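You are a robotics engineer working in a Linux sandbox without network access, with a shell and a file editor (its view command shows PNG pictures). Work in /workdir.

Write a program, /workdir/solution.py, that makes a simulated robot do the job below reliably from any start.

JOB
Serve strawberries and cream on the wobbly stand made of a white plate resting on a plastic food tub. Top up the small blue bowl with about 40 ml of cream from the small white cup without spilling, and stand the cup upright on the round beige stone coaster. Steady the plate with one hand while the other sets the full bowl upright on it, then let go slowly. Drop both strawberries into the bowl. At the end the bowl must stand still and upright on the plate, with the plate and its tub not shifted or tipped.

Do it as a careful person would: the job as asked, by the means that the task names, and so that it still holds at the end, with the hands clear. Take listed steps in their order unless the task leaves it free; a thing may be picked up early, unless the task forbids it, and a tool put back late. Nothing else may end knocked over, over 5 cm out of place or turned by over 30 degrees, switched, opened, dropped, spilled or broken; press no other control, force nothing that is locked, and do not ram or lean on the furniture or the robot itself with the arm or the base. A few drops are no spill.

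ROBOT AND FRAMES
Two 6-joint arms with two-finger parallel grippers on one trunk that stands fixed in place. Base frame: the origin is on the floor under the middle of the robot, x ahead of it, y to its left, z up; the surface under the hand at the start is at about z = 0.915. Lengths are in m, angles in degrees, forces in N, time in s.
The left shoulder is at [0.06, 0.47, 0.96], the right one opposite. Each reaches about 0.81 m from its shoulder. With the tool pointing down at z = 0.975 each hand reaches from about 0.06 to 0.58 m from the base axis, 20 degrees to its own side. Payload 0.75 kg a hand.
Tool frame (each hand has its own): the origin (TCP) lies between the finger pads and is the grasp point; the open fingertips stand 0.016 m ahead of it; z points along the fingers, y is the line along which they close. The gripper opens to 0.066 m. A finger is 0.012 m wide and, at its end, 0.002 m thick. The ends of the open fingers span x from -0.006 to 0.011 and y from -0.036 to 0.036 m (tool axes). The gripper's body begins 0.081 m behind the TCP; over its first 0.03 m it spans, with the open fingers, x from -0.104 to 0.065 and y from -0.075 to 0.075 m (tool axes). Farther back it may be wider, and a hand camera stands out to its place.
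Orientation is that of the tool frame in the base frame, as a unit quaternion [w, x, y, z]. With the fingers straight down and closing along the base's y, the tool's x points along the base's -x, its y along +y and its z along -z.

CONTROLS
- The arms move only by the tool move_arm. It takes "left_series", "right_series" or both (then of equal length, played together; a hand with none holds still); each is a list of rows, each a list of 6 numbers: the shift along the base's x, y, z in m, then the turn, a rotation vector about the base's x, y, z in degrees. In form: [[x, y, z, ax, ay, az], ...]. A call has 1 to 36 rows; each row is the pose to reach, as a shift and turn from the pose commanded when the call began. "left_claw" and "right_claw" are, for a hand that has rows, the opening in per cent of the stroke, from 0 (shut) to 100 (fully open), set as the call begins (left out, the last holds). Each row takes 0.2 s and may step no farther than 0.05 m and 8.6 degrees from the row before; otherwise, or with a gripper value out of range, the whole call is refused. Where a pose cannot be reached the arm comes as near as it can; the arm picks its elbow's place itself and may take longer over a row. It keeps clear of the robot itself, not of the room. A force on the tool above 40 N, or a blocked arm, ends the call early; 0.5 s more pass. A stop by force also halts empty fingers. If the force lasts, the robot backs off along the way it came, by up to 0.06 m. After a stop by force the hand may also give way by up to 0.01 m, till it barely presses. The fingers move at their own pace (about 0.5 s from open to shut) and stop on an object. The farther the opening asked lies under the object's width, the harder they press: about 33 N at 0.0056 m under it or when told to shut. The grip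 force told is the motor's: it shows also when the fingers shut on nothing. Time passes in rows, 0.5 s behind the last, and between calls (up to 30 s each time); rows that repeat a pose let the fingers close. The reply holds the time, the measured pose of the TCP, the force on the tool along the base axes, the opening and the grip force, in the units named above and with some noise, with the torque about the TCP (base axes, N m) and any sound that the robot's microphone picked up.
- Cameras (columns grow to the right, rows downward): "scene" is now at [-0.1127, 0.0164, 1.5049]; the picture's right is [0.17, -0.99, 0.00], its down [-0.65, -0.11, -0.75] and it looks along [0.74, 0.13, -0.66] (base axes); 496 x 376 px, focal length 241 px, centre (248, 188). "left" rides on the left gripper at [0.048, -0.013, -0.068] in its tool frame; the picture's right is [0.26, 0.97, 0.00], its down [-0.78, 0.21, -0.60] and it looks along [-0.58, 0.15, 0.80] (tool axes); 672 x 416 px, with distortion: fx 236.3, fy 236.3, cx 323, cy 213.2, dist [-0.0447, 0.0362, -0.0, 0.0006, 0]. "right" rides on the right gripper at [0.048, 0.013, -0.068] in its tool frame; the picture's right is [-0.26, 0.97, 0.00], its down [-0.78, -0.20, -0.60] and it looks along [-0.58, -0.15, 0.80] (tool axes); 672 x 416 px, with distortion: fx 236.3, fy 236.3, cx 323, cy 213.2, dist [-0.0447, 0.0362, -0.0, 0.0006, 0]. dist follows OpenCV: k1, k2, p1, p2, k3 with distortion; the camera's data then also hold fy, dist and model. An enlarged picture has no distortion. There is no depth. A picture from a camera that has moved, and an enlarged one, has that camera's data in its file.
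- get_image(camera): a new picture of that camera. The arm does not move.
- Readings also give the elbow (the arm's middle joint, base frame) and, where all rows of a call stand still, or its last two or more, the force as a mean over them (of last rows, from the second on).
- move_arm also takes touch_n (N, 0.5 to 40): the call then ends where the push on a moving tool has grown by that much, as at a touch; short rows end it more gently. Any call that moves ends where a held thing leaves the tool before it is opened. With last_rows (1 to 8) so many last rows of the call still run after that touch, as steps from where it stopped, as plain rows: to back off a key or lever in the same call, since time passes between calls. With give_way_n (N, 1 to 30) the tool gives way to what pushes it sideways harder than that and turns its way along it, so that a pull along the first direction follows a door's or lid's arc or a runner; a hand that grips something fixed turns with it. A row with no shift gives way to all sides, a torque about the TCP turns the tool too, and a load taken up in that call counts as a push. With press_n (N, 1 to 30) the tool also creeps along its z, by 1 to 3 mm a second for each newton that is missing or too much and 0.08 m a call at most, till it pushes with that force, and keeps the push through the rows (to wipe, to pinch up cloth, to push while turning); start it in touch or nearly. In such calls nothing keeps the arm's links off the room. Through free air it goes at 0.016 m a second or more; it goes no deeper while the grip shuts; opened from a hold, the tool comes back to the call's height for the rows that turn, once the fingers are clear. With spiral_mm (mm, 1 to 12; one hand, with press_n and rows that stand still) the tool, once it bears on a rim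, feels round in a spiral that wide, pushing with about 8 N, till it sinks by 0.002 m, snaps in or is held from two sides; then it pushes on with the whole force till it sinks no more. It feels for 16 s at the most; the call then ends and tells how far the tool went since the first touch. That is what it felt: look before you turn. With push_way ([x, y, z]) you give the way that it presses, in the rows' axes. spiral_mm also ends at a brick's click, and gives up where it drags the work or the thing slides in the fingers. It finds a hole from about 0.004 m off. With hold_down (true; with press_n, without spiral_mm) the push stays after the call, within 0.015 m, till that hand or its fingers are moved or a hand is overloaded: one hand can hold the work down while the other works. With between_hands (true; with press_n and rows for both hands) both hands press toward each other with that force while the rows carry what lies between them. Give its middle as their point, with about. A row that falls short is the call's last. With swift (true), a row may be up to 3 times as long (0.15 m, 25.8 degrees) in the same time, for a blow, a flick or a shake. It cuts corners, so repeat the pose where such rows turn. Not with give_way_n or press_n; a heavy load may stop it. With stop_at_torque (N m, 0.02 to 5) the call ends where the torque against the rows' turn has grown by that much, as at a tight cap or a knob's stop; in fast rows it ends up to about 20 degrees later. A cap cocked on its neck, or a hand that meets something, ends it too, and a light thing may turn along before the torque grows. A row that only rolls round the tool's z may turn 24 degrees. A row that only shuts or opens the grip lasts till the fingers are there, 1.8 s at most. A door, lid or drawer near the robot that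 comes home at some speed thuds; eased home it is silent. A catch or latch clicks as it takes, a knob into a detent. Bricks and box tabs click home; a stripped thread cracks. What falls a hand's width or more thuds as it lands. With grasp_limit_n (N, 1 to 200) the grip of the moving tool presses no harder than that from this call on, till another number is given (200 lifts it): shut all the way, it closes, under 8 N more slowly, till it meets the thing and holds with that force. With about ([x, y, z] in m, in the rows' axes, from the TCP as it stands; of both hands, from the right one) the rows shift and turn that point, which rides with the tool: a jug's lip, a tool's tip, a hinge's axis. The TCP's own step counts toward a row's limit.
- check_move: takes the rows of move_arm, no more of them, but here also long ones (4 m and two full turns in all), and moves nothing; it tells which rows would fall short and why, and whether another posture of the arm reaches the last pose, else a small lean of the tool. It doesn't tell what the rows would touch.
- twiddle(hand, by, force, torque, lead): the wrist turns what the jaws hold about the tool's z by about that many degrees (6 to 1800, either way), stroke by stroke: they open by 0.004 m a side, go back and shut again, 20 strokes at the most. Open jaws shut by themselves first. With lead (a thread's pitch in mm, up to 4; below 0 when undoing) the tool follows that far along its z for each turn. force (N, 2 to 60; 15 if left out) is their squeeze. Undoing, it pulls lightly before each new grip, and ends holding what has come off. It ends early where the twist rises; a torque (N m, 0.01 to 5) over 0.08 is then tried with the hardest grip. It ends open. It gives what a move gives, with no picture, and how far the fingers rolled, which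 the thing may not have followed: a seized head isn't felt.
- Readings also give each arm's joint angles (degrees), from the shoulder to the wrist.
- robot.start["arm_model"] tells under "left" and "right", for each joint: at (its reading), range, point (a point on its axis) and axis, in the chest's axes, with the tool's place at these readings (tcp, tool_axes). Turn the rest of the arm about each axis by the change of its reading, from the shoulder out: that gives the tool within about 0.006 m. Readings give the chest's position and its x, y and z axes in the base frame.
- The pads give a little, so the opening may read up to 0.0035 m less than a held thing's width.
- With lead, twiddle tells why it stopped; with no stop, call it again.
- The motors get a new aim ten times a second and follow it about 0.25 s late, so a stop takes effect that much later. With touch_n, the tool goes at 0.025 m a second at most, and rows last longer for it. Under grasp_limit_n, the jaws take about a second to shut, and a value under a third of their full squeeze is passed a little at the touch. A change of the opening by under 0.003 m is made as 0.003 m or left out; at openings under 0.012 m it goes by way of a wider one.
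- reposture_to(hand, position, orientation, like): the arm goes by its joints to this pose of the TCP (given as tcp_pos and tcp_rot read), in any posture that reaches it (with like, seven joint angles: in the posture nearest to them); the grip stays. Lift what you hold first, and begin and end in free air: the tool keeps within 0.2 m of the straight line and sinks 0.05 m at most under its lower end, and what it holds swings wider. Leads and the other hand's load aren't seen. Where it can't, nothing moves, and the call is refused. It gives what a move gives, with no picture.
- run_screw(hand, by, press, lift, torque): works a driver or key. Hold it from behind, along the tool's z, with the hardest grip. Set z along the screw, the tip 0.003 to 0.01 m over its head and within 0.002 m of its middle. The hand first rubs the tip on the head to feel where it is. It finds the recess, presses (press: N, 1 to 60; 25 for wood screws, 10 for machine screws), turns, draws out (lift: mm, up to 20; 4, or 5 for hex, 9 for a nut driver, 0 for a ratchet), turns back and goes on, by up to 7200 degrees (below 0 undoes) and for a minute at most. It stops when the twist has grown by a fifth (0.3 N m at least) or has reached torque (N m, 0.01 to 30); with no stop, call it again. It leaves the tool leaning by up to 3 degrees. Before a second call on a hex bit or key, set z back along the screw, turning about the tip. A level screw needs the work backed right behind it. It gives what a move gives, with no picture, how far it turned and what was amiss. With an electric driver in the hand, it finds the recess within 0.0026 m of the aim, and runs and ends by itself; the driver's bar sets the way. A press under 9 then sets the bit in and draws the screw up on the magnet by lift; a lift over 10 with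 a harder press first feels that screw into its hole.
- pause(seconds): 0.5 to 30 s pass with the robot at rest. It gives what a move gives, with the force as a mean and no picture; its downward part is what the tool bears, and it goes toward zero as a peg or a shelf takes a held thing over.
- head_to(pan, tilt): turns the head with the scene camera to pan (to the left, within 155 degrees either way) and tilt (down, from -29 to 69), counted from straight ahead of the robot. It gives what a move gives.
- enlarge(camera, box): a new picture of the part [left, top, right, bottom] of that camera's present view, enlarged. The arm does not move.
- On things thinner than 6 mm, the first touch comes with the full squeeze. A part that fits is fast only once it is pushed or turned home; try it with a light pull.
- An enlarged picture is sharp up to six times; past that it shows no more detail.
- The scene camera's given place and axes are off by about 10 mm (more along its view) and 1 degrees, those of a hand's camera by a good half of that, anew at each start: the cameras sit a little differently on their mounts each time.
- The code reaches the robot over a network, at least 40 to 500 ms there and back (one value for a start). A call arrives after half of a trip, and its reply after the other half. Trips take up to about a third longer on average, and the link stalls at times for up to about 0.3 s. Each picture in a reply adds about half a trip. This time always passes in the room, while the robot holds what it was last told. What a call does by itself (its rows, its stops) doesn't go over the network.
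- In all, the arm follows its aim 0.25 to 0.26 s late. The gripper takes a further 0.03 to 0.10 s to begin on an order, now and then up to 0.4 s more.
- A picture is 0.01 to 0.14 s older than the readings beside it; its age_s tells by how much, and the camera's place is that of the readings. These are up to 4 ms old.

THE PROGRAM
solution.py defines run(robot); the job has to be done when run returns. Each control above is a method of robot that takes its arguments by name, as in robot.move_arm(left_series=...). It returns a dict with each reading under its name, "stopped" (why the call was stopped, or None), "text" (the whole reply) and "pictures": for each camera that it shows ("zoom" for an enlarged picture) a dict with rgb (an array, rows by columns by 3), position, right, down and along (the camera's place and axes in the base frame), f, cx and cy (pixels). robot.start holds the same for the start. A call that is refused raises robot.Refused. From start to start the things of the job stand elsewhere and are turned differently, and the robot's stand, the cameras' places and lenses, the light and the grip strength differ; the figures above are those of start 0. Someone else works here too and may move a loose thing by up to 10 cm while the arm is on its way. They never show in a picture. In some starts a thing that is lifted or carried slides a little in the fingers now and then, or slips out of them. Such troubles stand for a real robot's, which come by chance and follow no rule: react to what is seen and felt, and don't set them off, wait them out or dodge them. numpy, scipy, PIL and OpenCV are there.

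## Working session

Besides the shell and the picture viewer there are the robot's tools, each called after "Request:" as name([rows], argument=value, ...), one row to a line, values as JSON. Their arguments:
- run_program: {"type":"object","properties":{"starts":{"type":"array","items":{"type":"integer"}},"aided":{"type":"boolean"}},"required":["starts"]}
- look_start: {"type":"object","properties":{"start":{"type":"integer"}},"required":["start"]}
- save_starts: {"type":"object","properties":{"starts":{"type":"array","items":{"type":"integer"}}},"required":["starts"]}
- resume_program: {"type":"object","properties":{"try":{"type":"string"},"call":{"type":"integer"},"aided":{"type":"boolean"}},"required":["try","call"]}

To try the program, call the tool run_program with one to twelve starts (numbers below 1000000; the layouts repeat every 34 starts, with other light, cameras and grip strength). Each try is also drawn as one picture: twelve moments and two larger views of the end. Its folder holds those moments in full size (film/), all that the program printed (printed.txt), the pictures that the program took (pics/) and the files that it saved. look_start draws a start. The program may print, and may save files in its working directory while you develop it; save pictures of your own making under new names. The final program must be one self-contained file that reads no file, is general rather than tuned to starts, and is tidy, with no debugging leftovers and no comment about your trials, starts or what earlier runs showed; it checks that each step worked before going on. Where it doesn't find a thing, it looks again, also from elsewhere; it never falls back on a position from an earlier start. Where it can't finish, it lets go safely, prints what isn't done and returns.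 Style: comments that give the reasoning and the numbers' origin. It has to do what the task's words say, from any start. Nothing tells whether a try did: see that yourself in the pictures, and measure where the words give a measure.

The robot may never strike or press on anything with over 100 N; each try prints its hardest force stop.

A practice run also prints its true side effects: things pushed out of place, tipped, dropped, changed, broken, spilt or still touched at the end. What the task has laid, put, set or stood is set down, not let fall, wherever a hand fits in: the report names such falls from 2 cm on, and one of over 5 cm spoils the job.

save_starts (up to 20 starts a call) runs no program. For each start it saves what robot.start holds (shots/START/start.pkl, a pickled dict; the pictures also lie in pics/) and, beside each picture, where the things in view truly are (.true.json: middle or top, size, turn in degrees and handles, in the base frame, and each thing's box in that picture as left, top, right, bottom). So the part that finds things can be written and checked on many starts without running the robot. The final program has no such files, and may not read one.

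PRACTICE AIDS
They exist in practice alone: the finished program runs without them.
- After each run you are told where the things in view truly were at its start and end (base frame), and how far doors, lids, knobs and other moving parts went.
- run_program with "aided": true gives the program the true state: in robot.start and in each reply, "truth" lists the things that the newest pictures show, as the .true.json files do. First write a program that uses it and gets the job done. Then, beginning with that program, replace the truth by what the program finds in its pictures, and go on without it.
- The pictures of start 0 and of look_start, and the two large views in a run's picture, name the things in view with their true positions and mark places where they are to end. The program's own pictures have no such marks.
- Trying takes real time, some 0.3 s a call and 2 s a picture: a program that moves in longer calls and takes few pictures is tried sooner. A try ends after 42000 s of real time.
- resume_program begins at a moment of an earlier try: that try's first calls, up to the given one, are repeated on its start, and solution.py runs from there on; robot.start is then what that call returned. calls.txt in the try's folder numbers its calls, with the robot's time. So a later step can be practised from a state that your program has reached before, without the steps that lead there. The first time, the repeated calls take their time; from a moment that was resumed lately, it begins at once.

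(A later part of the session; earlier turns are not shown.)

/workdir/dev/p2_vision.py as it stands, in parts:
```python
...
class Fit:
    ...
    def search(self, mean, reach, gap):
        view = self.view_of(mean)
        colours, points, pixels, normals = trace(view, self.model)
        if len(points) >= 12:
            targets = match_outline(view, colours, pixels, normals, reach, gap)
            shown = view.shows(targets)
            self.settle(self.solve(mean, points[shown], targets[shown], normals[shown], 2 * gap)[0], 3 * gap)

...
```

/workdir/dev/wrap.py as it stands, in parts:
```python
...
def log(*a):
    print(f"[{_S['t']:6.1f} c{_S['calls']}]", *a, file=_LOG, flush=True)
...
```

```bash
cd /workdir; cat dev/p1_geom.py; cat dev/p[1-5]_*.py > /tmp/all.py; awk 'length>120{print FILENAME": "FNR" "length}' /tmp/all.py; python3 -m pyflakes /tmp/all.py 2>&1 | head; python3 - <<'EOF'
import ast,re
src=open('/tmp/all.py').read(); t=ast.parse(src)
names=set()
for n in ast.walk(t):
    if isinstance(n,(ast.FunctionDef,ast.ClassDef)): names.add(n.name)
    if isinstance(n,ast.Assign):
        for x in n.targets:
            for y in ast.walk(x):
                if isinstance(y,ast.Name): names.add(y.id)
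                if isinstance(y,ast.Attribute): names.add(y.attr)
    if isinstance(n,(ast.Import,ast.ImportFrom)):
        for a in n.names: names.add((a.asname or a.name).split('.')[0])
print('used once only:',[n for n in names if len(re.findall(r'\b'+n+r'\b',src))<2])
EOF
grep -n -i "trial\|\bstarts\?\b.*#\|#.*\bstarts\?\b\|#.*\bruns\?\b\|debug\|truth" /tmp/all.py
```

```text
"""Serve strawberries and cream on a plate that rests on a food tub.

The head camera maps the counter. A planner with a ball model of the arms picks
grasps and paths that clear what was seen, above all the television beside the
cup. The hands lie some millimetres and degrees from where they are read, so
every approach is steered by fitting the thing's outline in the hand's camera.
The cream is measured by how far its level rises in the bowl.

Lengths are in metres; angles are in radians unless a name says otherwise.
"""
import contextlib
import copy

import cv2
import numpy as np
from scipy import ndimage
from scipy.interpolate import interp1d
from scipy.spatial.transform import Rotation, Slerp

X, Y, Z = 0, 1, 2
UP = np.array([0.0, 0.0, 1.0])
rad = np.radians
COUNTER = 0.915  # height of the work surface, from the job's description


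class Trouble(Exception):
    """A step did not work out; the message says what was seen or felt."""


# ---------------------------------------------------------------- geometry

def turn(axis, angle):
    """Rotation matrices about a base axis, for any array of angles."""
    angle = np.asarray(angle, float)
    i, j = (axis + 1) % 3, (axis + 2) % 3
    m = np.zeros(angle.shape + (3, 3))
    m[..., axis, axis] = 1
    m[..., i, i] = m[..., j, j] = np.cos(angle)
    m[..., j, i] = np.sin(angle)
    m[..., i, j] = -np.sin(angle)
    return m


def spin(vector):
    return Rotation.from_rotvec(vector).as_matrix()


def spin_between(start, end):
    """Rotation vector, in base axes, that takes one orientation to another."""
    return Rotation.from_matrix(end @ flip(start)).as_rotvec()


def gaps(tcps, rots):
    """The distances and the angles between successive poses."""
    return np.linalg.norm(np.diff(tcps, axis=0), axis=1), np.linalg.norm(spin_between(rots[:-1], rots[1:]), axis=1)


def apply(rot, vector):
    return (rot @ np.asarray(vector, float)[..., None])[..., 0]


def flip(rot):
    return np.swapaxes(rot, -1, -2)


def heading(azimuth):
    return turn(Z, azimuth)[..., X]


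def bearing(vector):
    return np.arctan2(vector[..., Y], vector[..., X])


def apart(a, b):
    """Distance as seen from above."""
    return np.linalg.norm((a - b)[..., :2], axis=-1)


def aim(azimuth, pitch, roll=0.0):
    """Tool orientation: fingers toward the azimuth, pitched below level."""
    return turn(Z, azimuth) @ turn(Y, np.pi / 2 + pitch) @ turn(Z, roll)


def eased(count):
    """Fractions of a move that starts and ends gently, so cream won't slosh."""
    return (1 - np.cos(np.pi * np.arange(1, count + 1) / count)) / 2


# -------------------------------------------------------------- kinematics

# Link lengths as in robot.start["arm_model"]. The joints here are waist,
# shoulder, elbow, forearm roll, wrist bend and wrist roll, none mirrored.
SHOULDER = {"left": np.array([0.06, 0.47, 0.96]), "right": np.array([0.06, -0.47, 0.96])}
UPPER_ARM, FOREARM, HAND = 0.3058, 0.300, 0.1997
KINK = rad(11.23)  # the elbow sits this far ahead of the upper arm's line
# Inside the joint ranges. The wrist is also kept from unbent, where small turns of the
# tool need large ones of the joints, and the elbow from straight: the joints' friction
# reads as up to 22 N / sin(bend), which reaches the 40 N stop under 45 degrees.
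Q_LOW = rad([-110, -95, 31, -165, 10, -160])
Q_HIGH = rad([110, 70, 170, 165, 127, 160])
Q_MARGIN = rad([8, 8, 15, 8, 8, 8])
STROKE = 0.066
TIP = 0.016  # the fingertips stand this far ahead of the TCP


def forward(shoulder, q):
    """Elbow, TCP and tool orientation for any array of joint angles."""
    q = np.moveaxis(np.asarray(q), -1, 0)
    waist = turn(Z, q[0])
    elbow = shoulder + UPPER_ARM * (waist @ turn(Y, q[1] + KINK))[..., Z]
    forearm = waist @ turn(Y, q[1] + q[2])
    rot = forearm @ turn(Z, q[3]) @ turn(Y, q[4]) @ turn(Z, q[5])
    return elbow, elbow + FOREARM * forearm[..., Z] + HAND * rot[..., Z], rot


def inverse(shoulder, tcp, rot):
    """Joint angles, elbow up; a pose out of reach gets a straight elbow."""
    wrist = tcp - HAND * rot[..., Z] - shoulder
    square = np.sum(wrist ** 2, -1)
    bend = np.arccos(np.clip((square - UPPER_ARM ** 2 - FOREARM ** 2) / (2 * UPPER_ARM * FOREARM), -1, 1))
    lean = (np.arctan2(apart(wrist, 0), wrist[..., Z])
            - np.arctan2(FOREARM * np.sin(bend), UPPER_ARM + FOREARM * np.cos(bend)))
    m = flip(turn(Z, bearing(wrist)) @ turn(Y, lean + bend)) @ rot
    return np.stack([bearing(wrist), lean - KINK, bend + KINK, bearing(m[..., Z]),
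                     np.arccos(np.clip(m[..., Z, Z], -1, 1)), np.arctan2(m[..., Z, Y], -m[..., Z, X])], -1)


def hand_balls(side, opening):
    """Balls (x, y, z, radius) in the tool frame that cover the hand.

    Sizes follow the robot's description and pictures of the gripper. The
    first TIP_BALLS are the finger ends, which go close to things on purpose.
    """
    finger = [(0.003, 0.001, 0.011, 0.006), (0.003, 0.003, -0.004, 0.009), (0.001, 0.007, -0.022, 0.014),
              (-0.012, 0.012, -0.045, 0.016), (0.012, 0.012, -0.045, 0.016),
              (-0.014, 0.014, -0.066, 0.018), (0.014, 0.014, -0.066, 0.018)]
    fingers = [(x, sign * (opening / 2 + y), z, r) for x, y, z, r in finger for sign in (-1, 1)]
    rail = [(x, y, -0.088, 0.021) for x in (-0.012, 0.012) for y in np.linspace(-0.054, 0.054, 5)]
    cameras = [(0.048, -0.013 if side == "left" else 0.013, -0.068, 0.016),
               (-0.08, 0, -0.1, 0.031), (-0.045, 0, -0.11, 0.022)]
    wrist = [(0, 0, -0.12, 0.032), (0, 0, -0.16, 0.035), (0, 0, -0.2, 0.038)]
    return np.array(fingers + rail + cameras + wrist)


TIP_BALLS = 6
# Fraction of the way along the link, and radius.
FOREARM_BALLS = np.array([(0, 0.06), (0.15, 0.045), (0.3, 0.03), (0.42, 0.028), (0.54, 0.028),
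                          (0.66, 0.036), (0.78, 0.04), (0.89, 0.04)])
UPPER_ARM_BALLS = np.array([(0.3, 0.05), (0.55, 0.05), (0.8, 0.05)])


def arm_balls(shoulder, q, hand):
    """Centres and radii, in the base frame, of the hand's and links' balls."""
    elbow, tcp, rot = forward(shoulder, q)
    elbow, wrist = elbow[..., None, :], (tcp - HAND * rot[..., Z])[..., None, :]
    centres = np.concatenate([tcp[..., None, :] + hand[:, :3] @ flip(rot),
                              elbow + (wrist - elbow) * FOREARM_BALLS[:, :1],
                              shoulder + (elbow - shoulder) * UPPER_ARM_BALLS[:, :1]], -2)
    return centres, np.concatenate([hand[:, 3], FOREARM_BALLS[:, 1], UPPER_ARM_BALLS[:, 1]])


# ---------------------------------------------------------------- planning
# An obstacle is a function that gives, for balls, the gap to it as a multiple
# of the margin wanted there: 1 is just enough "room", 0 is touching.

def block(origin, low, high, margin):
    middle, half = np.add(low, high) / 2, np.subtract(high, low) / 2

    def room(centres, radii):
        out = np.abs(centres - origin - middle) - half
        return (np.linalg.norm(np.maximum(out, 0), axis=-1) + np.minimum(out.max(-1), 0) - radii) / margin
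    return room


def post(foot, radius, height, margin):
    def room(centres, radii):
        side = apart(centres, foot) - radius
        above = np.abs(centres[..., Z] - foot[Z] - height / 2) - height / 2
        inside = np.minimum(np.maximum(side, above), 0)
        return (np.hypot(np.maximum(side, 0), np.maximum(above, 0)) + inside - radii) / margin
    return room


def ball_cluster(others, other_radii, margin):
    def room(centres, radii):
        square = np.sum(centres ** 2, -1)[..., None] - 2 * centres @ others.T + np.sum(others ** 2, -1)
        return ((np.sqrt(np.maximum(square, 0)) - other_radii).min(-1) - radii) / margin
    return room


def counter_top(margin):
    return lambda centres, radii: (centres[..., Z] - radii - COUNTER) / margin


def sparing(obstacle, count=TIP_BALLS):
    """The same obstacle, but free to the hand's first balls."""
    return lambda centres, radii: obstacle(centres[..., count:, :], radii[count:])


def rooms(shoulder, q, hand, obstacles):
    """Room to each obstacle and, last, to the joint limits."""
    centres, radii = arm_balls(shoulder, q, hand)
    joints = (np.minimum(q - Q_LOW, Q_HIGH - q) / Q_MARGIN).min(-1)
    return np.stack([obstacle(centres, radii).min(-1) for obstacle in obstacles] + [joints], -1)


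def merit(room):
    """Zero where all margins are kept with half as much again to spare."""
    return -np.sum(np.maximum(1.5 - room, 0) ** 2 + 8 * np.maximum(0.9 - room, 0) ** 2, -1)


LEAST_ROOM = 0.4  # less than this is within the errors of map and arm


def plan(shoulder, start, goal, spread, joints_of, hand, obstacles):
    """A smooth path from start to goal, as a function of the fraction done.

    The path is a cubic curve through whatever space joints_of maps to joint
    angles. Its two bulges are searched by the cross-entropy method.
    """
    def curve(bulges, t):
        t = t[:, None]
        return (start + (goal - start) * t + 3 * t * (1 - t) ** 2 * bulges[..., :1, :]
                + 3 * t ** 2 * (1 - t) * bulges[..., 1:, :])

    random = np.random.default_rng(0)
    for widening in (1, 2, 3):
        mean, width = np.zeros((2, len(start))), np.tile(spread, (2, 1)) * widening
        best = mean
        for _ in range(9):
            tries = np.concatenate([best[None], random.normal(mean, width, (24 * widening + 16,) + mean.shape)])
            q = joints_of(curve(tries, np.linspace(0, 1, 24)))
            steps = np.diff(q, axis=1)
            cost = (np.sum(steps ** 2 * [2, 2, 2, 0.5, 0.5, 0.3], axis=(1, 2))
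                    - merit(rooms(shoulder, q, hand, obstacles)).mean(1))
            elite = tries[np.argsort(cost)[:8]]
            best, mean, width = elite[0], elite.mean(0), 0.35 * width + 0.7 * elite.std(0)
        q = joints_of(curve(best, np.linspace(0, 1, 80)))
        room = rooms(shoulder, q, hand, obstacles)
        # A path can't have more room than its own ends have.
        needed = np.minimum(LEAST_ROOM, np.minimum(room[0], room[-1]) - 0.15)
        if np.all(room >= needed) and np.abs(np.diff(q, axis=0)).max() < rad(12):
            return lambda t: joints_of(curve(best, t))
    raise Trouble("there is no free way for the arm")
python3.13: No module named pyflakes
used once only: []
91:# Link lengths as in robot.start["arm_model"]. The joints here are waist,
```

Request:
run_program(starts=[112,113,114,117,118,120,121,124,125,127,130,132], aided=true)

```text
start 112: the program ran to its end; ended at 434 s after 212 calls; force stops 0; side effects: none; picture: runs/032_start112/film.png
truly, at the start (base frame, m): toothpick cup middle [0.67, -0.317, 0.94], turned 10.0 degrees; meal bowl middle [0.378, -0.173, 0.945], turned 13.0 degrees; sandstone coaster middle [0.62, -0.17, 0.918], turned 90.0 degrees; side plate middle [0.46, -0.04, 0.988], turned 90.0 degrees; hulled strawberry middle [0.42, 0.32, 0.933], turned 90.0 degrees; hulled strawberry middle [0.45, 0.2, 0.933], turned 90.0 degrees; television plug middle [0.355, -0.723, 0.994], turned -180.0 degrees; television middle [0.46, -0.635, 1.093], turned 90.0 degrees; bread roll middle [0.498, 0.53, 0.962]; television cord middle [0.386, -0.591, 0.933]; coupon book middle [0.505, 0.565, 0.937], turned 74.0 degrees; crossword book middle [0.5, 0.535, 0.921], turned 78.0 degrees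; soda maker middle [0.523, -1.04, 1.12], turned 90.0 degrees
truly, at the end (base frame, m): toothpick cup middle [0.628, -0.179, 0.947], turned 63.0 degrees; meal bowl middle [0.454, -0.036, 1.013], turned 15.0 degrees; sandstone coaster middle [0.62, -0.17, 0.918], turned 90.0 degrees; side plate middle [0.457, -0.038, 0.988], turned 88.0 degrees; hulled strawberry middle [0.463, -0.052, 1.016], turned 55.0 degrees; hulled strawberry middle [0.453, -0.02, 1.016], turned 43.0 degrees; television middle [0.46, -0.635, 1.093], turned 90.0 degrees; television cord middle [0.386, -0.591, 0.933]; bread roll middle [0.498, 0.53, 0.962]; coupon book middle [0.505, 0.565, 0.937], turned 74.0 degrees; crossword book middle [0.5, 0.535, 0.921], turned 78.0 degrees
truly, parts that move: television power button slides from 0 (shut) to 2 (open) mm: -0 at the start, -0 to -0 on the way, -0 at the end; island linen top drawer slides from 0 (shut) to 400 (open) mm: 0 at the start, 0 to 0 on the way, 0 at the end; island pan drawer slides from 0 (shut) to 400 (open) mm: 0 at the start, 0 to 0 on the way, 0 at the end
Poured 38 ml of cream.
The strawberries and cream are served.

start 113: the program ran to its end; ended at 409 s after 216 calls; force stops 0; side effects: none; picture: runs/032_start113/film.png
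truly, at the start (base frame, m): toothpick cup middle [0.663, -0.364, 0.94], turned 33.0 degrees; meal bowl middle [0.442, -0.256, 0.945], turned 125.0 degrees; sandstone coaster middle [0.67, -0.22, 0.918], turned 90.0 degrees; side plate middle [0.51, -0.09, 0.988], turned 90.0 degrees; hulled strawberry middle [0.47, 0.27, 0.933], turned 90.0 degrees; hulled strawberry middle [0.5, 0.15, 0.933], turned 90.0 degrees; television power button middle [0.51, -0.394, 1.005], slid to -0.0 (shut 0.0, open 0.002); bread roll middle [0.548, 0.48, 0.962]; coupon book middle [0.555, 0.515, 0.937], turned 74.0 degrees; crossword book middle [0.55, 0.485, 0.921], turned 78.0 degrees; food tub middle [0.51, -0.09, 0.945], turned 90.0 degrees
truly, at the end (base frame, m): toothpick cup middle [0.672, -0.219, 0.947], turned 101.0 degrees; meal bowl middle [0.512, -0.089, 1.013], turned 147.0 degrees; sandstone coaster middle [0.67, -0.22, 0.918], turned 90.0 degrees; side plate middle [0.51, -0.089, 0.988], turned 90.0 degrees; hulled strawberry middle [0.493, -0.086, 1.016], turned 48.0 degrees; hulled strawberry middle [0.525, -0.081, 1.016], turned 39.0 degrees; television cord middle [0.436, -0.642, 0.933]; television middle [0.51, -0.685, 1.093], turned 90.0 degrees; bread roll middle [0.548, 0.48, 0.962]; coupon book middle [0.555, 0.515, 0.937], turned 74.0 degrees; crossword book middle [0.55, 0.485, 0.921], turned 78.0 degrees
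truly, parts that move: television power button slides from 0 (shut) to 2 (open) mm: -0 at the start, -0 to -0 on the way, -0 at the end; island linen top drawer slides from 0 (shut) to 400 (open) mm: 0 at the start, 0 to 0 on the way, 0 at the end; island pan drawer slides from 0 (shut) to 400 (open) mm: 0 at the start, 0 to 0 on the way, 0 at the end
Poured 39 ml of cream.
The strawberries and cream are served.

start 114: the program ran to its end; ended at 383 s after 230 calls; force stops 0; side effects: none; picture: runs/032_start114/film.png
truly, at the start (base frame, m): toothpick cup middle [0.589, -0.252, 0.94], turned -54.0 degrees; meal bowl middle [0.401, -0.124, 0.945], turned 178.0 degrees; sandstone coaster middle [0.57, -0.12, 0.918], turned 90.0 degrees; side plate middle [0.41, 0.01, 0.988], turned 90.0 degrees; hulled strawberry middle [0.37, 0.37, 0.933], turned 90.0 degrees; hulled strawberry middle [0.4, 0.25, 0.933], turned 90.0 degrees; television plug middle [0.305, -0.674, 0.994], turned -180.0 degrees; television middle [0.41, -0.585, 1.093], turned 90.0 degrees; bread roll middle [0.448, 0.58, 0.962]; television cord middle [0.336, -0.542, 0.933]; crossword book middle [0.45, 0.585, 0.921], turned 78.0 degrees; coupon book middle [0.455, 0.615, 0.937], turned 74.0 degrees; soda maker middle [0.472, -0.99, 1.12], turned 90.0 degrees
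truly, at the end (base frame, m): toothpick cup middle [0.571, -0.12, 0.947], turned 15.0 degrees; meal bowl middle [0.413, 0.016, 1.013], turned -152.0 degrees; sandstone coaster middle [0.57, -0.12, 0.918], turned 90.0 degrees; side plate middle [0.41, 0.011, 0.988], turned 90.0 degrees; hulled strawberry middle [0.401, 0.031, 1.017], turned 84.0 degrees; hulled strawberry middle [0.434, 0.014, 1.011], turned -10.0 degrees; television middle [0.41, -0.585, 1.093], turned 90.0 degrees; television plug middle [0.305, -0.674, 0.994], turned -180.0 degrees; television cord middle [0.336, -0.542, 0.933]; bread roll middle [0.448, 0.58, 0.962]; crossword book middle [0.45, 0.585, 0.921], turned 78.0 degrees; coupon book middle [0.455, 0.615, 0.937], turned 74.0 degrees
truly, parts that move: television power button slides from 0 (shut) to 2 (open) mm: -0 at the start, -0 to -0 on the way, -0 at the end; island linen top drawer slides from 0 (shut) to 400 (open) mm: 0 at the start, 0 to 0 on the way, 0 at the end; island pan drawer slides from 0 (shut) to 400 (open) mm: 0 at the start, 0 to 0 on the way, 0 at the end
Poured 39 ml of cream.
The strawberries and cream are served.

start 117: the program ran to its end; ended at 442 s after 211 calls; force stops 0; side effects: none; picture: runs/032_start117/film.png
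truly, at the start (base frame, m): toothpick cup middle [0.605, -0.229, 0.94], turned -11.0 degrees; meal bowl middle [0.311, -0.202, 0.945], turned 52.0 degrees; sandstone coaster middle [0.57, -0.12, 0.918], turned 90.0 degrees; side plate middle [0.41, 0.01, 0.988], turned 90.0 degrees; hulled strawberry middle [0.37, 0.37, 0.933], turned 90.0 degrees; hulled strawberry middle [0.4, 0.25, 0.933], turned 90.0 degrees; television power button middle [0.41, -0.294, 1.005], slid to -0.0 (shut 0.0, open 0.002); bread roll middle [0.448, 0.58, 0.962]; lid middle [0.41, 0.01, 0.973], turned 90.0 degrees; crossword book middle [0.45, 0.585, 0.921], turned 78.0 degrees; coupon book middle [0.455, 0.615, 0.937], turned 74.0 degrees; food tub middle [0.41, 0.01, 0.945], turned 90.0 degrees; television middle [0.41, -0.585, 1.093], turned 90.0 degrees; television cord middle [0.336, -0.542, 0.933]
truly, at the end (base frame, m): toothpick cup middle [0.571, -0.12, 0.947], turned 40.0 degrees; meal bowl middle [0.412, 0.014, 1.013], turned 72.0 degrees; sandstone coaster middle [0.57, -0.12, 0.918], turned 90.0 degrees; side plate middle [0.41, 0.011, 0.988], turned 90.0 degrees; hulled strawberry middle [0.403, 0.033, 1.017], turned 84.0 degrees; hulled strawberry middle [0.428, 0.001, 1.012], turned -42.0 degrees; television middle [0.41, -0.585, 1.093], turned 90.0 degrees; television plug middle [0.305, -0.674, 0.994], turned -180.0 degrees; television cord middle [0.336, -0.542, 0.933]; bread roll middle [0.448, 0.58, 0.962]; crossword book middle [0.45, 0.585, 0.921], turned 78.0 degrees; coupon book middle [0.455, 0.615, 0.937], turned 74.0 degrees
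truly, parts that move: television power button slides from 0 (shut) to 2 (open) mm: -0 at the start, -0 to -0 on the way, -0 at the end; island linen top drawer slides from 0 (shut) to 400 (open) mm: 0 at the start, 0 to 0 on the way, 0 at the end; island pan drawer slides from 0 (shut) to 400 (open) mm: 0 at the start, 0 to 0 on the way, 0 at the end
Poured 40 ml of cream.
The strawberries and cream are served.

start 118: the program ran to its end; ended at 428 s after 227 calls; force stops 0; side effects: none; picture: runs/032_start118/film.png
truly, at the start (base frame, m): toothpick cup middle [0.581, -0.221, 0.94], turned 24.0 degrees; meal bowl middle [0.302, -0.12, 0.945], turned 88.0 degrees; sandstone coaster middle [0.57, -0.12, 0.918], turned 90.0 degrees; side plate middle [0.41, 0.01, 0.988], turned 90.0 degrees; hulled strawberry middle [0.37, 0.37, 0.933], turned 90.0 degrees; hulled strawberry middle [0.4, 0.25, 0.933], turned 90.0 degrees; television power button middle [0.41, -0.294, 1.005], slid to -0.0 (shut 0.0, open 0.002); food tub middle [0.41, 0.01, 0.945], turned 90.0 degrees; wrapped straw middle [0.57, 0.19, 0.918], turned 82.0 degrees
truly, at the end (base frame, m): toothpick cup middle [0.572, -0.118, 0.947], turned 79.0 degrees; meal bowl middle [0.41, 0.014, 1.013], turned 72.0 degrees; sandstone coaster middle [0.57, -0.12, 0.918], turned 90.0 degrees; side plate middle [0.41, 0.011, 0.988], turned 90.0 degrees; hulled strawberry middle [0.403, 0.028, 1.017], turned 42.0 degrees; hulled strawberry middle [0.426, 0.0, 1.016], turned 89.0 degrees; television middle [0.41, -0.585, 1.093], turned 90.0 degrees; television plug middle [0.305, -0.674, 0.994], turned -180.0 degrees; television cord middle [0.336, -0.542, 0.933]; bread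 roll middle [0.448, 0.58, 0.962]; crossword book middle [0.45, 0.585, 0.921], turned 78.0 degrees; coupon book middle [0.455, 0.615, 0.937], turned 74.0 degrees
truly, parts that move: television power button slides from 0 (shut) to 2 (open) mm: -0 at the start, -0 to -0 on the way, -0 at the end; island linen top drawer slides from 0 (shut) to 400 (open) mm: 0 at the start, 0 to 0 on the way, 0 at the end; island pan drawer slides from 0 (shut) to 400 (open) mm: 0 at the start, 0 to 0 on the way, 0 at the end
Poured 39 ml of cream.
The strawberries and cream are served.

start 120: the program ran to its end; ended at 363 s after 210 calls; force stops 0; side effects: none; picture: runs/032_start120/film.png
truly, at the start (base frame, m): toothpick cup middle [0.575, -0.379, 0.94], turned -4.0 degrees; meal bowl middle [0.402, -0.295, 0.945], turned 7.0 degrees; sandstone coaster middle [0.57, -0.22, 0.918], turned 90.0 degrees; side plate middle [0.41, -0.09, 0.988], turned 90.0 degrees; hulled strawberry middle [0.37, 0.27, 0.933], turned 90.0 degrees; hulled strawberry middle [0.4, 0.15, 0.933], turned 90.0 degrees; television power button middle [0.41, -0.394, 1.005], slid to -0.0 (shut 0.0, open 0.002); bread roll middle [0.448, 0.48, 0.962]; coupon book middle [0.455, 0.515, 0.937], turned 74.0 degrees; crossword book middle [0.45, 0.485, 0.921], turned 78.0 degrees; food tub middle [0.41, -0.09, 0.945], turned 90.0 degrees; television middle [0.41, -0.685, 1.093], turned 90.0 degrees; television cord middle [0.336, -0.641, 0.933]
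truly, at the end (base frame, m): toothpick cup middle [0.573, -0.22, 0.947], turned 71.0 degrees; meal bowl middle [0.415, -0.087, 1.013], turned 22.0 degrees; sandstone coaster middle [0.57, -0.22, 0.918], turned 90.0 degrees; side plate middle [0.41, -0.089, 0.988], turned 90.0 degrees; hulled strawberry middle [0.428, -0.097, 1.017], turned 129.0 degrees; hulled strawberry middle [0.398, -0.085, 1.017], turned 89.0 degrees; television middle [0.41, -0.685, 1.093], turned 90.0 degrees; television cord middle [0.336, -0.641, 0.933]; bread roll middle [0.448, 0.48, 0.962]; television plug middle [0.305, -0.773, 0.994], turned -180.0 degrees; coupon book middle [0.455, 0.515, 0.937], turned 74.0 degrees; crossword book middle [0.45, 0.485, 0.921], turned 78.0 degrees
truly, parts that move: television power button slides from 0 (shut) to 2 (open) mm: -0 at the start, -0 to -0 on the way, -0 at the end; island linen top drawer slides from 0 (shut) to 400 (open) mm: 0 at the start, 0 to 0 on the way, 0 at the end; island pan drawer slides from 0 (shut) to 400 (open) mm: 0 at the start, 0 to 0 on the way, 0 at the end
Poured 41 ml of cream.
The strawberries and cream are served.

start 121: the program ran to its end; ended at 469 s after 222 calls; force stops 0; side effects: none; picture: runs/032_start121/film.png
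truly, at the start (base frame, m): toothpick cup middle [0.593, -0.263, 0.94], turned -36.0 degrees; meal bowl middle [0.369, -0.134, 0.945], turned 76.0 degrees; sandstone coaster middle [0.57, -0.12, 0.918], turned 90.0 degrees; side plate middle [0.41, 0.01, 0.988], turned 90.0 degrees; hulled strawberry middle [0.37, 0.37, 0.933], turned 90.0 degrees; hulled strawberry middle [0.4, 0.25, 0.933], turned 90.0 degrees; television middle [0.41, -0.585, 1.093], turned 90.0 degrees; television plug middle [0.305, -0.674, 0.994], turned -180.0 degrees; television cord middle [0.336, -0.542, 0.933]; food tub middle [0.41, 0.01, 0.945], turned 90.0 degrees; soda maker middle [0.472, -0.99, 1.12], turned 90.0 degrees; wrapped straw middle [0.57, 0.19, 0.918], turned 82.0 degrees; television power button middle [0.411, -0.294, 1.005], slid to -0.0 (shut 0.0, open 0.002)
truly, at the end (base frame, m): toothpick cup middle [0.57, -0.118, 0.947], turned 38.0 degrees; meal bowl middle [0.413, 0.013, 1.013], turned 97.0 degrees; sandstone coaster middle [0.57, -0.12, 0.918], turned 90.0 degrees; side plate middle [0.41, 0.011, 0.988], turned 90.0 degrees; hulled strawberry middle [0.401, 0.025, 1.017], turned 71.0 degrees; hulled strawberry middle [0.427, 0.001, 1.012], turned -23.0 degrees; television middle [0.41, -0.585, 1.093], turned 90.0 degrees; television plug middle [0.305, -0.674, 0.994], turned -180.0 degrees; television cord middle [0.336, -0.542, 0.933]; bread roll middle [0.448, 0.58, 0.962]; television power button middle [0.411, -0.294, 1.005], slid to -0.0 (shut 0.0, open 0.002); crossword book middle [0.45, 0.585, 0.921], turned 78.0 degrees; coupon book middle [0.455, 0.615, 0.937], turned 74.0 degrees
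truly, parts that move: television power button slides from 0 (shut) to 2 (open) mm: -0 at the start, -0 to -0 on the way, -0 at the end; island linen top drawer slides from 0 (shut) to 400 (open) mm: 0 at the start, 0 to 0 on the way, 0 at the end; island pan drawer slides from 0 (shut) to 400 (open) mm: 0 at the start, 0 to 0 on the way, 0 at the end
Poured 41 ml of cream.
The strawberries and cream are served.

start 124: the program ran to its end; ended at 439 s after 210 calls; force stops 0; side effects: none; picture: runs/032_start124/film.png
truly, at the start (base frame, m): toothpick cup middle [0.613, -0.336, 0.94], turned -48.0 degrees; meal bowl middle [0.442, -0.247, 0.945], turned 166.0 degrees; sandstone coaster middle [0.67, -0.22, 0.918], turned 90.0 degrees; side plate middle [0.51, -0.09, 0.988], turned 90.0 degrees; hulled strawberry middle [0.47, 0.27, 0.933], turned 90.0 degrees; hulled strawberry middle [0.5, 0.15, 0.933], turned 90.0 degrees; lid middle [0.51, -0.09, 0.973], turned 90.0 degrees; bread roll middle [0.548, 0.48, 0.962]; food tub middle [0.51, -0.09, 0.945], turned 90.0 degrees; coupon book middle [0.555, 0.515, 0.937], turned 74.0 degrees; crossword book middle [0.55, 0.485, 0.921], turned 78.0 degrees
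truly, at the end (base frame, m): toothpick cup middle [0.672, -0.221, 0.947], turned 28.0 degrees; meal bowl middle [0.513, -0.088, 1.013], turned -173.0 degrees; sandstone coaster middle [0.67, -0.22, 0.918], turned 90.0 degrees; side plate middle [0.51, -0.089, 0.988], turned 90.0 degrees; hulled strawberry middle [0.503, -0.073, 1.017], turned 61.0 degrees; hulled strawberry middle [0.526, -0.104, 1.017], turned 170.0 degrees; television cord middle [0.436, -0.642, 0.933]; television middle [0.51, -0.685, 1.093], turned 90.0 degrees; bread roll middle [0.548, 0.48, 0.962]; coupon book middle [0.555, 0.515, 0.937], turned 74.0 degrees; crossword book middle [0.55, 0.485, 0.921], turned 78.0 degrees
truly, parts that move: television power button slides from 0 (shut) to 2 (open) mm: -0 at the start, -0 to -0 on the way, -0 at the end; island linen top drawer slides from 0 (shut) to 400 (open) mm: 0 at the start, 0 to 0 on the way, 0 at the end; island pan drawer slides from 0 (shut) to 400 (open) mm: 0 at the start, 0 to 0 on the way, 0 at the end
Poured 40 ml of cream.
The strawberries and cream are served.

start 125: the program ran to its end; ended at 364 s after 218 calls; force stops 0; side effects: none; picture: runs/032_start125/film.png
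truly, at the start (base frame, m): toothpick cup middle [0.568, -0.386, 0.94], turned -23.0 degrees; meal bowl middle [0.432, -0.315, 0.945], turned 43.0 degrees; sandstone coaster middle [0.57, -0.22, 0.918], turned 90.0 degrees; side plate middle [0.41, -0.09, 0.988], turned 90.0 degrees; hulled strawberry middle [0.37, 0.27, 0.933], turned 90.0 degrees; hulled strawberry middle [0.4, 0.15, 0.933], turned 90.0 degrees; television power button middle [0.41, -0.394, 1.005], slid to -0.0 (shut 0.0, open 0.002); bread roll middle [0.448, 0.48, 0.962]; coupon book middle [0.455, 0.515, 0.937], turned 74.0 degrees; crossword book middle [0.45, 0.485, 0.921], turned 78.0 degrees; food tub middle [0.41, -0.09, 0.945], turned 90.0 degrees; television middle [0.41, -0.685, 1.093], turned 90.0 degrees; television cord middle [0.336, -0.641, 0.933]
truly, at the end (base frame, m): toothpick cup middle [0.572, -0.219, 0.947], turned 50.0 degrees; meal bowl middle [0.41, -0.089, 1.013], turned 86.0 degrees; sandstone coaster middle [0.57, -0.22, 0.918], turned 90.0 degrees; side plate middle [0.409, -0.089, 0.988], turned 90.0 degrees; hulled strawberry middle [0.424, -0.102, 1.016], turned 82.0 degrees; hulled strawberry middle [0.397, -0.081, 1.016], turned 94.0 degrees; television middle [0.41, -0.685, 1.093], turned 90.0 degrees; television cord middle [0.336, -0.641, 0.933]; bread roll middle [0.448, 0.48, 0.962]; television plug middle [0.305, -0.773, 0.994], turned -180.0 degrees; coupon book middle [0.455, 0.515, 0.937], turned 74.0 degrees; crossword book middle [0.45, 0.485, 0.921], turned 78.0 degrees
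truly, parts that move: television power button slides from 0 (shut) to 2 (open) mm: -0 at the start, -0 to -0 on the way, -0 at the end; island linen top drawer slides from 0 (shut) to 400 (open) mm: 0 at the start, 0 to 0 on the way, 0 at the end; island pan drawer slides from 0 (shut) to 400 (open) mm: 0 at the start, 0 to 0 on the way, 0 at the end
Poured 40 ml of cream.
The strawberries and cream are served.

start 127: the program ran to its end; ended at 450 s after 208 calls; force stops 0; side effects: none; picture: runs/032_start127/film.png
truly, at the start (base frame, m): toothpick cup middle [0.597, -0.433, 0.94], turned -36.0 degrees; meal bowl middle [0.297, -0.18, 0.945], turned 88.0 degrees; sandstone coaster middle [0.57, -0.22, 0.918], turned 90.0 degrees; side plate middle [0.41, -0.09, 0.988], turned 90.0 degrees; hulled strawberry middle [0.37, 0.27, 0.933], turned 90.0 degrees; hulled strawberry middle [0.4, 0.15, 0.933], turned 90.0 degrees; television middle [0.413, -0.685, 1.093], turned 89.0 degrees; television plug middle [0.305, -0.774, 0.994], turned -180.0 degrees; bread roll middle [0.448, 0.48, 0.962]; television cord middle [0.337, -0.642, 0.933]; coupon book middle [0.455, 0.515, 0.937], turned 74.0 degrees; crossword book middle [0.45, 0.485, 0.921], turned 78.0 degrees
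truly, at the end (base frame, m): toothpick cup middle [0.577, -0.228, 0.947], turned 32.0 degrees; meal bowl middle [0.41, -0.088, 1.013], turned 87.0 degrees; sandstone coaster middle [0.57, -0.22, 0.918], turned 90.0 degrees; side plate middle [0.41, -0.089, 0.988], turned 90.0 degrees; hulled strawberry middle [0.408, -0.105, 1.017], turned 47.0 degrees; hulled strawberry middle [0.398, -0.07, 1.017], turned 72.0 degrees; television middle [0.413, -0.685, 1.093], turned 89.0 degrees; television cord middle [0.337, -0.642, 0.933]; bread roll middle [0.448, 0.48, 0.962]; television plug middle [0.305, -0.774, 0.994], turned -180.0 degrees; coupon book middle [0.455, 0.515, 0.937], turned 74.0 degrees; crossword book middle [0.45, 0.485, 0.921], turned 78.0 degrees
truly, parts that move: television power button slides from 0 (shut) to 2 (open) mm: -0 at the start, -0 to -0 on the way, -0 at the end; island linen top drawer slides from 0 (shut) to 400 (open) mm: 0 at the start, 0 to 0 on the way, 0 at the end; remote power button slides from 0 (shut) to 2 (open) mm: -0 at the start, -0 to -0 on the way, -0 at the end; island pan drawer slides from 0 (shut) to 400 (open) mm: 0 at the start, 0 to 0 on the way, 0 at the end
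Poured 40 ml of cream.
The strawberries and cream are served.

start 130: the program ran to its end; ended at 367 s after 209 calls; force stops 0; side effects: none; picture: runs/032_start130/film.png
truly, at the start (base frame, m): toothpick cup middle [0.682, -0.339, 0.94], turned 41.0 degrees; meal bowl middle [0.422, -0.302, 0.945], turned -87.0 degrees; sandstone coaster middle [0.67, -0.22, 0.918], turned 90.0 degrees; side plate middle [0.51, -0.09, 0.988], turned 90.0 degrees; hulled strawberry middle [0.47, 0.27, 0.933], turned 90.0 degrees; hulled strawberry middle [0.5, 0.15, 0.933], turned 90.0 degrees; television plug middle [0.405, -0.774, 0.994], turned -180.0 degrees; television middle [0.51, -0.685, 1.093], turned 90.0 degrees; bread roll middle [0.548, 0.48, 0.962]; television cord middle [0.436, -0.642, 0.933]; coupon book middle [0.555, 0.515, 0.937], turned 74.0 degrees; crossword book middle [0.55, 0.485, 0.921], turned 78.0 degrees
truly, at the end (base frame, m): toothpick cup middle [0.674, -0.221, 0.947], turned 94.0 degrees; meal bowl middle [0.514, -0.086, 1.013], turned -65.0 degrees; sandstone coaster middle [0.67, -0.22, 0.918], turned 90.0 degrees; side plate middle [0.51, -0.089, 0.988], turned 90.0 degrees; hulled strawberry middle [0.499, -0.072, 1.017], turned 79.0 degrees; hulled strawberry middle [0.531, -0.085, 1.013], turned 22.0 degrees; television cord middle [0.436, -0.642, 0.933]; television middle [0.51, -0.685, 1.093], turned 90.0 degrees; bread roll middle [0.548, 0.48, 0.962]; coupon book middle [0.555, 0.515, 0.937], turned 74.0 degrees; crossword book middle [0.55, 0.485, 0.921], turned 78.0 degrees
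truly, parts that move: television power button slides from 0 (shut) to 2 (open) mm: -0 at the start, -0 to -0 on the way, -0 at the end; island linen top drawer slides from 0 (shut) to 400 (open) mm: 0 at the start, 0 to 0 on the way, 0 at the end; island pan drawer slides from 0 (shut) to 400 (open) mm: 0 at the start, 0 to 0 on the way, 0 at the end
Poured 40 ml of cream.
The strawberries and cream are served.

start 132: the program ran to its end; ended at 394 s after 234 calls; force stops 0; side effects: none; picture: runs/032_start132/film.png
truly, at the start (base frame, m): toothpick cup middle [0.559, -0.332, 0.94], turned 3.0 degrees; meal bowl middle [0.426, -0.222, 0.945], turned 166.0 degrees; sandstone coaster middle [0.57, -0.12, 0.918], turned 90.0 degrees; side plate middle [0.41, 0.01, 0.988], turned 90.0 degrees; hulled strawberry middle [0.37, 0.37, 0.933], turned 90.0 degrees; hulled strawberry middle [0.4, 0.25, 0.933], turned 90.0 degrees; television power button middle [0.41, -0.294, 1.005], slid to -0.0 (shut 0.0, open 0.002); bread roll middle [0.448, 0.58, 0.962]; crossword book middle [0.45, 0.585, 0.921], turned 78.0 degrees; coupon book middle [0.455, 0.615, 0.937], turned 74.0 degrees; food tub middle [0.41, 0.01, 0.945], turned 90.0 degrees; television middle [0.41, -0.585, 1.093], turned 90.0 degrees; television cord middle [0.336, -0.542, 0.933]
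truly, at the end (base frame, m): toothpick cup middle [0.579, -0.129, 0.947], turned 83.0 degrees; meal bowl middle [0.413, 0.014, 1.013], turned -120.0 degrees; sandstone coaster middle [0.57, -0.12, 0.918], turned 90.0 degrees; side plate middle [0.41, 0.011, 0.988], turned 90.0 degrees; hulled strawberry middle [0.4, 0.025, 1.017], turned 63.0 degrees; hulled strawberry middle [0.429, 0.006, 1.012], turned 33.0 degrees; television middle [0.41, -0.585, 1.093], turned 90.0 degrees; television plug middle [0.305, -0.674, 0.994], turned -180.0 degrees; television cord middle [0.336, -0.542, 0.933]; bread roll middle [0.448, 0.58, 0.962]; crossword book middle [0.45, 0.585, 0.921], turned 78.0 degrees; coupon book middle [0.455, 0.615, 0.937], turned 74.0 degrees
truly, parts that move: television power button slides from 0 (shut) to 2 (open) mm: -0 at the start, -0 to -0 on the way, -0 at the end; island linen top drawer slides from 0 (shut) to 400 (open) mm: 0 at the start, 0 to 0 on the way, 0 at the end; island pan drawer slides from 0 (shut) to 400 (open) mm: 0 at the start, 0 to 0 on the way, 0 at the end
Poured 40 ml of cream.
The strawberries and cream are served.
```

```bash
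cd /workdir; awk '/== steady_plate/{p=1} /== add_berry/{p=0} p' runs/032_start112/log.txt | grep "truth side\|truth food\|== \|grip l\|line l\|sight_plate\|l error" | cut -c1-165 | head -70
```

```text
[ 170.4 c89] == steady_plate (real 707)
[ 170.4 c89] == introduce left (real 707)
[ 170.4 c89] == overlook left plate (real 707)
[ 173.7 c90]     grip l 0.0660 -> 0.0661 0.1 tcp [ 195.2  520.5 1143.5]
[ 181.1 c95]   f041 sight_plate sup 0.94 seen 0.90 exp 0.97 score 0.33/0.05 chi 0 d [ 3.7 -5.8  0.4] [-0.   0.  -0.   2.  -0.1  0.9]
[ 181.1 c95]     l error [ 3.7 -5.8  0.4] [-0.   0.  -0.   2.  -0.1  0.9] tcp [ 358.7   88.4 1122.3] [-47.  69.]
[ 185.4 c96]     grip l 0.0400 -> 0.04 0.1 tcp [ 358.4   88.4 1122.6]
[ 191.8 c100]   f044 sight_plate sup 0.97 seen 0.78 exp 0.86 score 0.29/0.05 chi 4 d [13.3 15.6  0.9] [ 0.7 -0.  -0.2 -2.9 -0.3  6. ]
[ 191.8 c100]     l error [17.   9.8  1.3] [ 0.7 -0.  -0.2 -1.  -0.4  6.9] tcp [ 549.8  145.6 1103. ] [-104.   11.]
[ 197.5 c101]     line l to [ 525.7  106.6 1043.3] [-105.   13.] miss [-0.2  0.7 -1.6] [ 0.1 -0.2 -0.4]
[ 197.5 c102]   f045 sight_plate sup 0.84 seen 0.82 exp 0.82 score 0.26/0.26 chi 0 d [-0.   0.1 -0.1] [ 0.   0.   0.  -0.2  0.2  0. ]
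[ 197.5 c102]     l error [17.   9.9  1.2] [ 0.7  0.  -0.2 -1.1 -0.2  7. ] tcp [ 525.6  108.3 1040.5] [-105.   14.]
[ 201.8 c103]     line l to [ 524.4  101.9 1007.2] [-105.   13.] miss [ 0.3 -0.5 -0.1] [ 0.2  0.4 -0. ]
[ 201.8 c104]   f046 sight_plate sup 0.85 seen 0.62 exp 0.63 score 0.20/0.19 chi 0 d [-0.1  0.4  0.4] [ 0.  -0.   0.1  0.1  0.2 -0. ]
[ 201.8 c104]     l error [16.9 10.3  1.6] [ 0.8 -0.  -0.1 -1.   0.   6.9] tcp [ 524.7  103.4 1005.6] [-105.   14.]
[ 204.8 c105]     line l to [ 520.1   85.9 1003.2] [-105.   13.] miss [ 0.4 -0.7  2. ] [-0.1 -0.5  0.1]
[ 206.2 c106]     line l to [ 520.1   85.9 1003.2] [-105.   13.] miss [ 0.4 -0.7  1.1] [-0.2 -0.1  0.2]
[ 206.2 c107]   f047 sight_plate sup 0.85 seen 0.63 exp 0.63 score 0.21/0.20 chi 0 d [-0.   0.1  0.2] [ 0.  -0.   0.   0.1  0.  -0.1]
[ 206.2 c107]     l error [16.9 10.4  1.8] [ 0.8 -0.  -0.1 -0.9  0.   6.8] tcp [ 520.9   86.6 1003.2] [-105.   13.]
[ 208.4 c108]     grip l 0.0220 -> 0.022 0.1 tcp [ 520.4   85.9 1004. ]
[ 210.6 c109]     line l to [513.1  59.6 996.7] [-105.   13.] miss [-0.3  0.5  0.6] [ 0.3  0.1 -0. ]
[ 210.6 c110]   f048 sight_plate sup 0.91 seen 0.45 exp 0.46 score 0.16/0.16 chi 1 d [ 0.1 -0.6 -0.1] [-0.1 -0.  -0.1  0.2 -0.4  0.2]
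[ 210.6 c110]     l error [17.   9.8  1.7] [ 0.7 -0.1 -0.2 -0.7 -0.3  7. ] tcp [514.4  59.8 996.1] [-105.   14.]
[ 213.0 c111]     line l to [513.1  59.6 996.7] [-105.   13.] miss [-1.6 -0.9 -0.5] [-0.1  0.3 -0.3]
[ 214.7 c112]     line l to [513.1  59.6 996.7] [-105.   13.] miss [-0.4  1.1 -4. ] [0.2 0.1 0.1]
[ 216.5 c113]     line l to [513.1  59.6 996.7] [-105.   13.] miss [1.1 0.5 0. ] [ 0.  -0.1  0.1]
[ 218.0 c114]     line l to [513.1  59.6 996.7] [-105.   13.] miss [-0.5  1.  -0.6] [0.  0.2 0.2]
[ 218.0 c115]   f049 sight_plate sup 0.86 seen 0.45 exp 0.45 score 0.15/0.15 chi 0 d [ 0.  -0.  -0.1] [ 0.   0.  -0.  -0.1 -0.   0.1]
[ 218.0 c115]     l error [17.   9.8  1.6] [ 0.7 -0.1 -0.2 -0.8 -0.3  7.1] tcp [513.7  61.6 994.8] [-105.   13.]
[ 220.4 c116]     line l to [513.1  59.6 996.7] [-105.   13.] miss [-0.3  0.6  3. ] [-0.3 -0.3 -0. ]
[ 222.0 c117]     line l to [513.1  59.6 996.7] [-105.   13.] miss [ 0.6 -0.2 -0.1] [-0.1  0.  -0. ]
[ 225.3 c118]       truth side plate [460. -39. 988.] tilt 1
[ 225.3 c118]     grip l 0.0000 -> 0.0041 6.7 tcp [513.8  59.  998.7]
[ 226.5 c119]       truth side plate [460. -39. 988.] tilt 0
[ 226.5 c119] == take_bowl  (real 888)
[ 226.5 c119] == introduce right (real 888)
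[ 226.5 c119] == approach right bowl     (real 889)
[ 233.9 c121]       truth side plate [459. -39. 988.] tilt 0
[ 238.2 c125]       truth side plate [458. -38. 988.] tilt 0
[ 259.7 c137] == set_down right plate   (real 1048)
[ 259.7 c137] == carry_to right plate   (real 1048)
[ 267.4 c138]       truth side plate [457. -38. 988.] tilt 0
[ 267.4 c140]       truth food tub [459. -40. 945.] tilt 0
[ 267.4 c141]   f069 sight_plate sup 0.91 seen 0.23 exp 0.23 score 0.08/0.00 chi 0 d [0.7 0.7 0.1] [-0.2 -0.1  0.  -0.6 -0.1  0. ]
[ 271.5 c144]   f081 sight_plate sup 0.87 seen 0.24 exp 0.24 score 0.08/0.08 chi 0 d [0.6 0.4 0. ] [-0.1 -0.  -0.  -0.   0.   0. ]
[ 299.2 c156] == tuck right (real 1236)
[ 307.2 c157] == release_plate (real 1265)
[ 309.4 c158]     grip l 0.0081 -> 0.0078 0.0 tcp [ 514.1   59.1 1000.4]
[ 311.1 c159]     grip l 0.0121 -> 0.0119 0.1 tcp [ 514.1   59.  1000.5]
[ 312.8 c160]     grip l 0.0220 -> 0.0217 0.0 tcp [ 514.1   58.9 1000.8]
[ 318.8 c161]     line l to [ 524.4  101.9 1007.2] [-105.   13.] miss [ 0.  -0.1 -3.6] [0.2 0.5 0.1]
[ 322.3 c162]     line l to [ 524.5  101.8 1073.6] [-105.   14.] miss [-0.3  0.3 -1.4] [-0.  -0.1 -0.1]
```

```bash
cd /workdir && python3 - <<'EOF'
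import glob,re,numpy as np
for run in sorted(glob.glob('runs/03[012]_start*')):
    step='';ev=[];last=None;lastl=''
    L=open(run+'/log.txt').read().split('\n')
    for i,l in enumerate(L):
        m=re.search(r'== (\w+)',l)
        if m and m[1] in('steady_plate','take_bowl','set_down','release_plate','add_berry','top_up_bowl'): step=m[1][:7]
        m=re.search(r'truth side plate \[([^\]]*)\] tilt (\d+)',l)
        if m:
            p=np.array(m[1].split(),float); nxt=next((x for x in L[i+1:i+5] if 'truth' not in x),'')
            w=re.search(r'\]\s+(\w+ ?\w?)',nxt); ev.append(f"{step}/{w[1][:6] if w else ''}:{p[0]%10:.0f},{p[1]%10:.0f},{p[2]%10:.0f}t{m[2]}")
    print(run[5:].replace('start',''),' '.join(ev)[:210])
EOF
```

```text
030_102 take_bo/travel:1,0,8t0
030_107 take_bo/travel:0,1,8t0
030_115 set_dow/line r:1,0,8t0
030_116 steady_/:0,1,8t0 take_bo/line r:0,2,8t0 set_dow/grip r:1,2,8t0 set_dow/grip r:0,2,8t0
030_119 take_bo/line r:0,1,8t0
030_128 steady_/grip l:0,1,8t0 take_bo/travel:9,1,8t0 take_bo/line r:9,0,8t0
030_140 
030_144 take_bo/travel:0,1,8t0
030_175 take_bo/line r:0,1,8t0 release/grip l:9,1,8t0
030_179 steady_/grip l:0,0,8t1 take_bo/grip r:0,1,8t1 take_bo/travel:0,1,8t0 set_dow/line r:9,1,8t0
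030_186 set_dow/line r:0,1,8t0 set_dow/travel:0,0,8t0 release/grip l:0,1,8t0
030_67 take_bo/travel:0,1,8t0
031_100 steady_/grip l:0,0,8t1 steady_/:0,0,8t0 take_bo/travel:0,1,8t0 set_dow/line r:1,1,8t0 set_dow/line r:0,1,8t0 set_dow/grip r:1,1,8t0
031_101 
031_103 take_bo/travel:0,1,8t0
031_104 set_dow/travel:0,1,8t0
031_105 take_bo/travel:0,1,8t0 set_dow/grip r:0,2,8t0
031_106 steady_/grip l:0,1,8t1 steady_/:0,1,8t0 take_bo/grip r:9,1,8t0
031_108 steady_/grip l:0,1,9t1 steady_/:0,1,8t1 take_bo/grip r:0,1,8t0 set_dow/line r:0,2,8t0
031_109 take_bo/grip r:0,1,8t0 take_bo/line r:9,1,8t0 set_dow/f055 f:9,2,8t0 set_dow/line r:0,2,8t0 set_dow/line r:9,2,8t0
031_110 steady_/grip l:0,0,8t1 steady_/:0,0,8t0 take_bo/line r:0,1,8t0 set_dow/grip r:1,1,8t0 set_dow/travel:0,1,8t0
031_111 take_bo/travel:0,1,8t0
031_116 take_bo/f055 r:0,1,8t0
031_140 
032_112 steady_/grip l:0,1,8t1 steady_/:0,1,8t0 take_bo/travel:9,1,8t0 take_bo/line r:8,2,8t0 set_dow/travel:7,2,8t0
032_113 release/grip l:0,1,8t0
032_114 set_dow/travel:0,1,8t0
032_117 steady_/grip l:0,0,9t1 steady_/:0,0,8t1 take_bo/travel:0,1,8t0
032_118 steady_/grip l:0,0,9t1 take_bo/travel:0,1,8t0
032_120 set_dow/line r:0,1,8t0
032_121 set_dow/force :0,1,8t0
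032_124 set_dow/line r:0,1,8t0
032_125 steady_/grip l:0,0,8t1 steady_/:0,1,8t1 take_bo/travel:0,1,8t0 take_bo/line r:9,1,8t0
032_127 set_dow/line r:0,1,8t0
032_130 take_bo/travel:0,1,8t0 take_bo/line r:9,1,8t0 set_dow/grip r:0,1,8t0 release/grip l:9,1,8t0 add_ber/grip l:0,1,8t0
032_132 steady_/grip l:0,1,9t2 take_bo/grip r:0,1,9t1 take_bo/f057 r:0,1,8t1 take_bo/line r:0,1,8t0
```

```bash
cd /workdir && python3 - <<'EOF'
import glob,re,numpy as np
res=[]
for run in sorted(glob.glob('runs/01[6-8]_start*')+glob.glob('runs/02*_start*')+glob.glob('runs/03*_start*')):
    try: T=open(run+'/log.txt').read()
    except: continue
    if 'release_plate' not in T or 'vs truth [' not in T: continue
    P=[np.array(m[1].split(),float) for m in re.finditer(r'truth side plate \[([^\]]*)\] tilt (\d+)',T)]
    tl=[int(m[2]) for m in re.finditer(r'truth side plate \[([^\]]*)\] tilt (\d+)',T)]
    d=0
    if P: p0=np.round(P[0][:2]/10)*10; d=np.linalg.norm(P[-1][:2]-p0)
    res.append((d,max(tl or [0]),run[5:],T.count('== take_stock')))
res.sort(reverse=True); print(len(res),np.percentile([r[0] for r in res],[50,75,90,95,99]))
for r in res[:10]: print(r)
print('tilts',np.bincount([r[1] for r in res]))
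EOF
```

```text
118 [1.         1.41421356 2.         2.23606798 2.87013156]
(np.float64(3.605551275463989), 1, '032_start112', 0)
(np.float64(3.0), 1, '018_start45', 3)
(np.float64(2.23606797749979), 1, '018_start47', 3)
(np.float64(2.23606797749979), 0, '031_start109', 0)
(np.float64(2.23606797749979), 0, '024_start57', 0)
(np.float64(2.23606797749979), 0, '024_start49', 0)
(np.float64(2.23606797749979), 0, '024_start41', 0)
(np.float64(2.23606797749979), 0, '020_start3', 1)
(np.float64(2.0), 1, '031_start108', 0)
(np.float64(2.0), 1, '023_start3', 1)
tilts [86 31  1]
```

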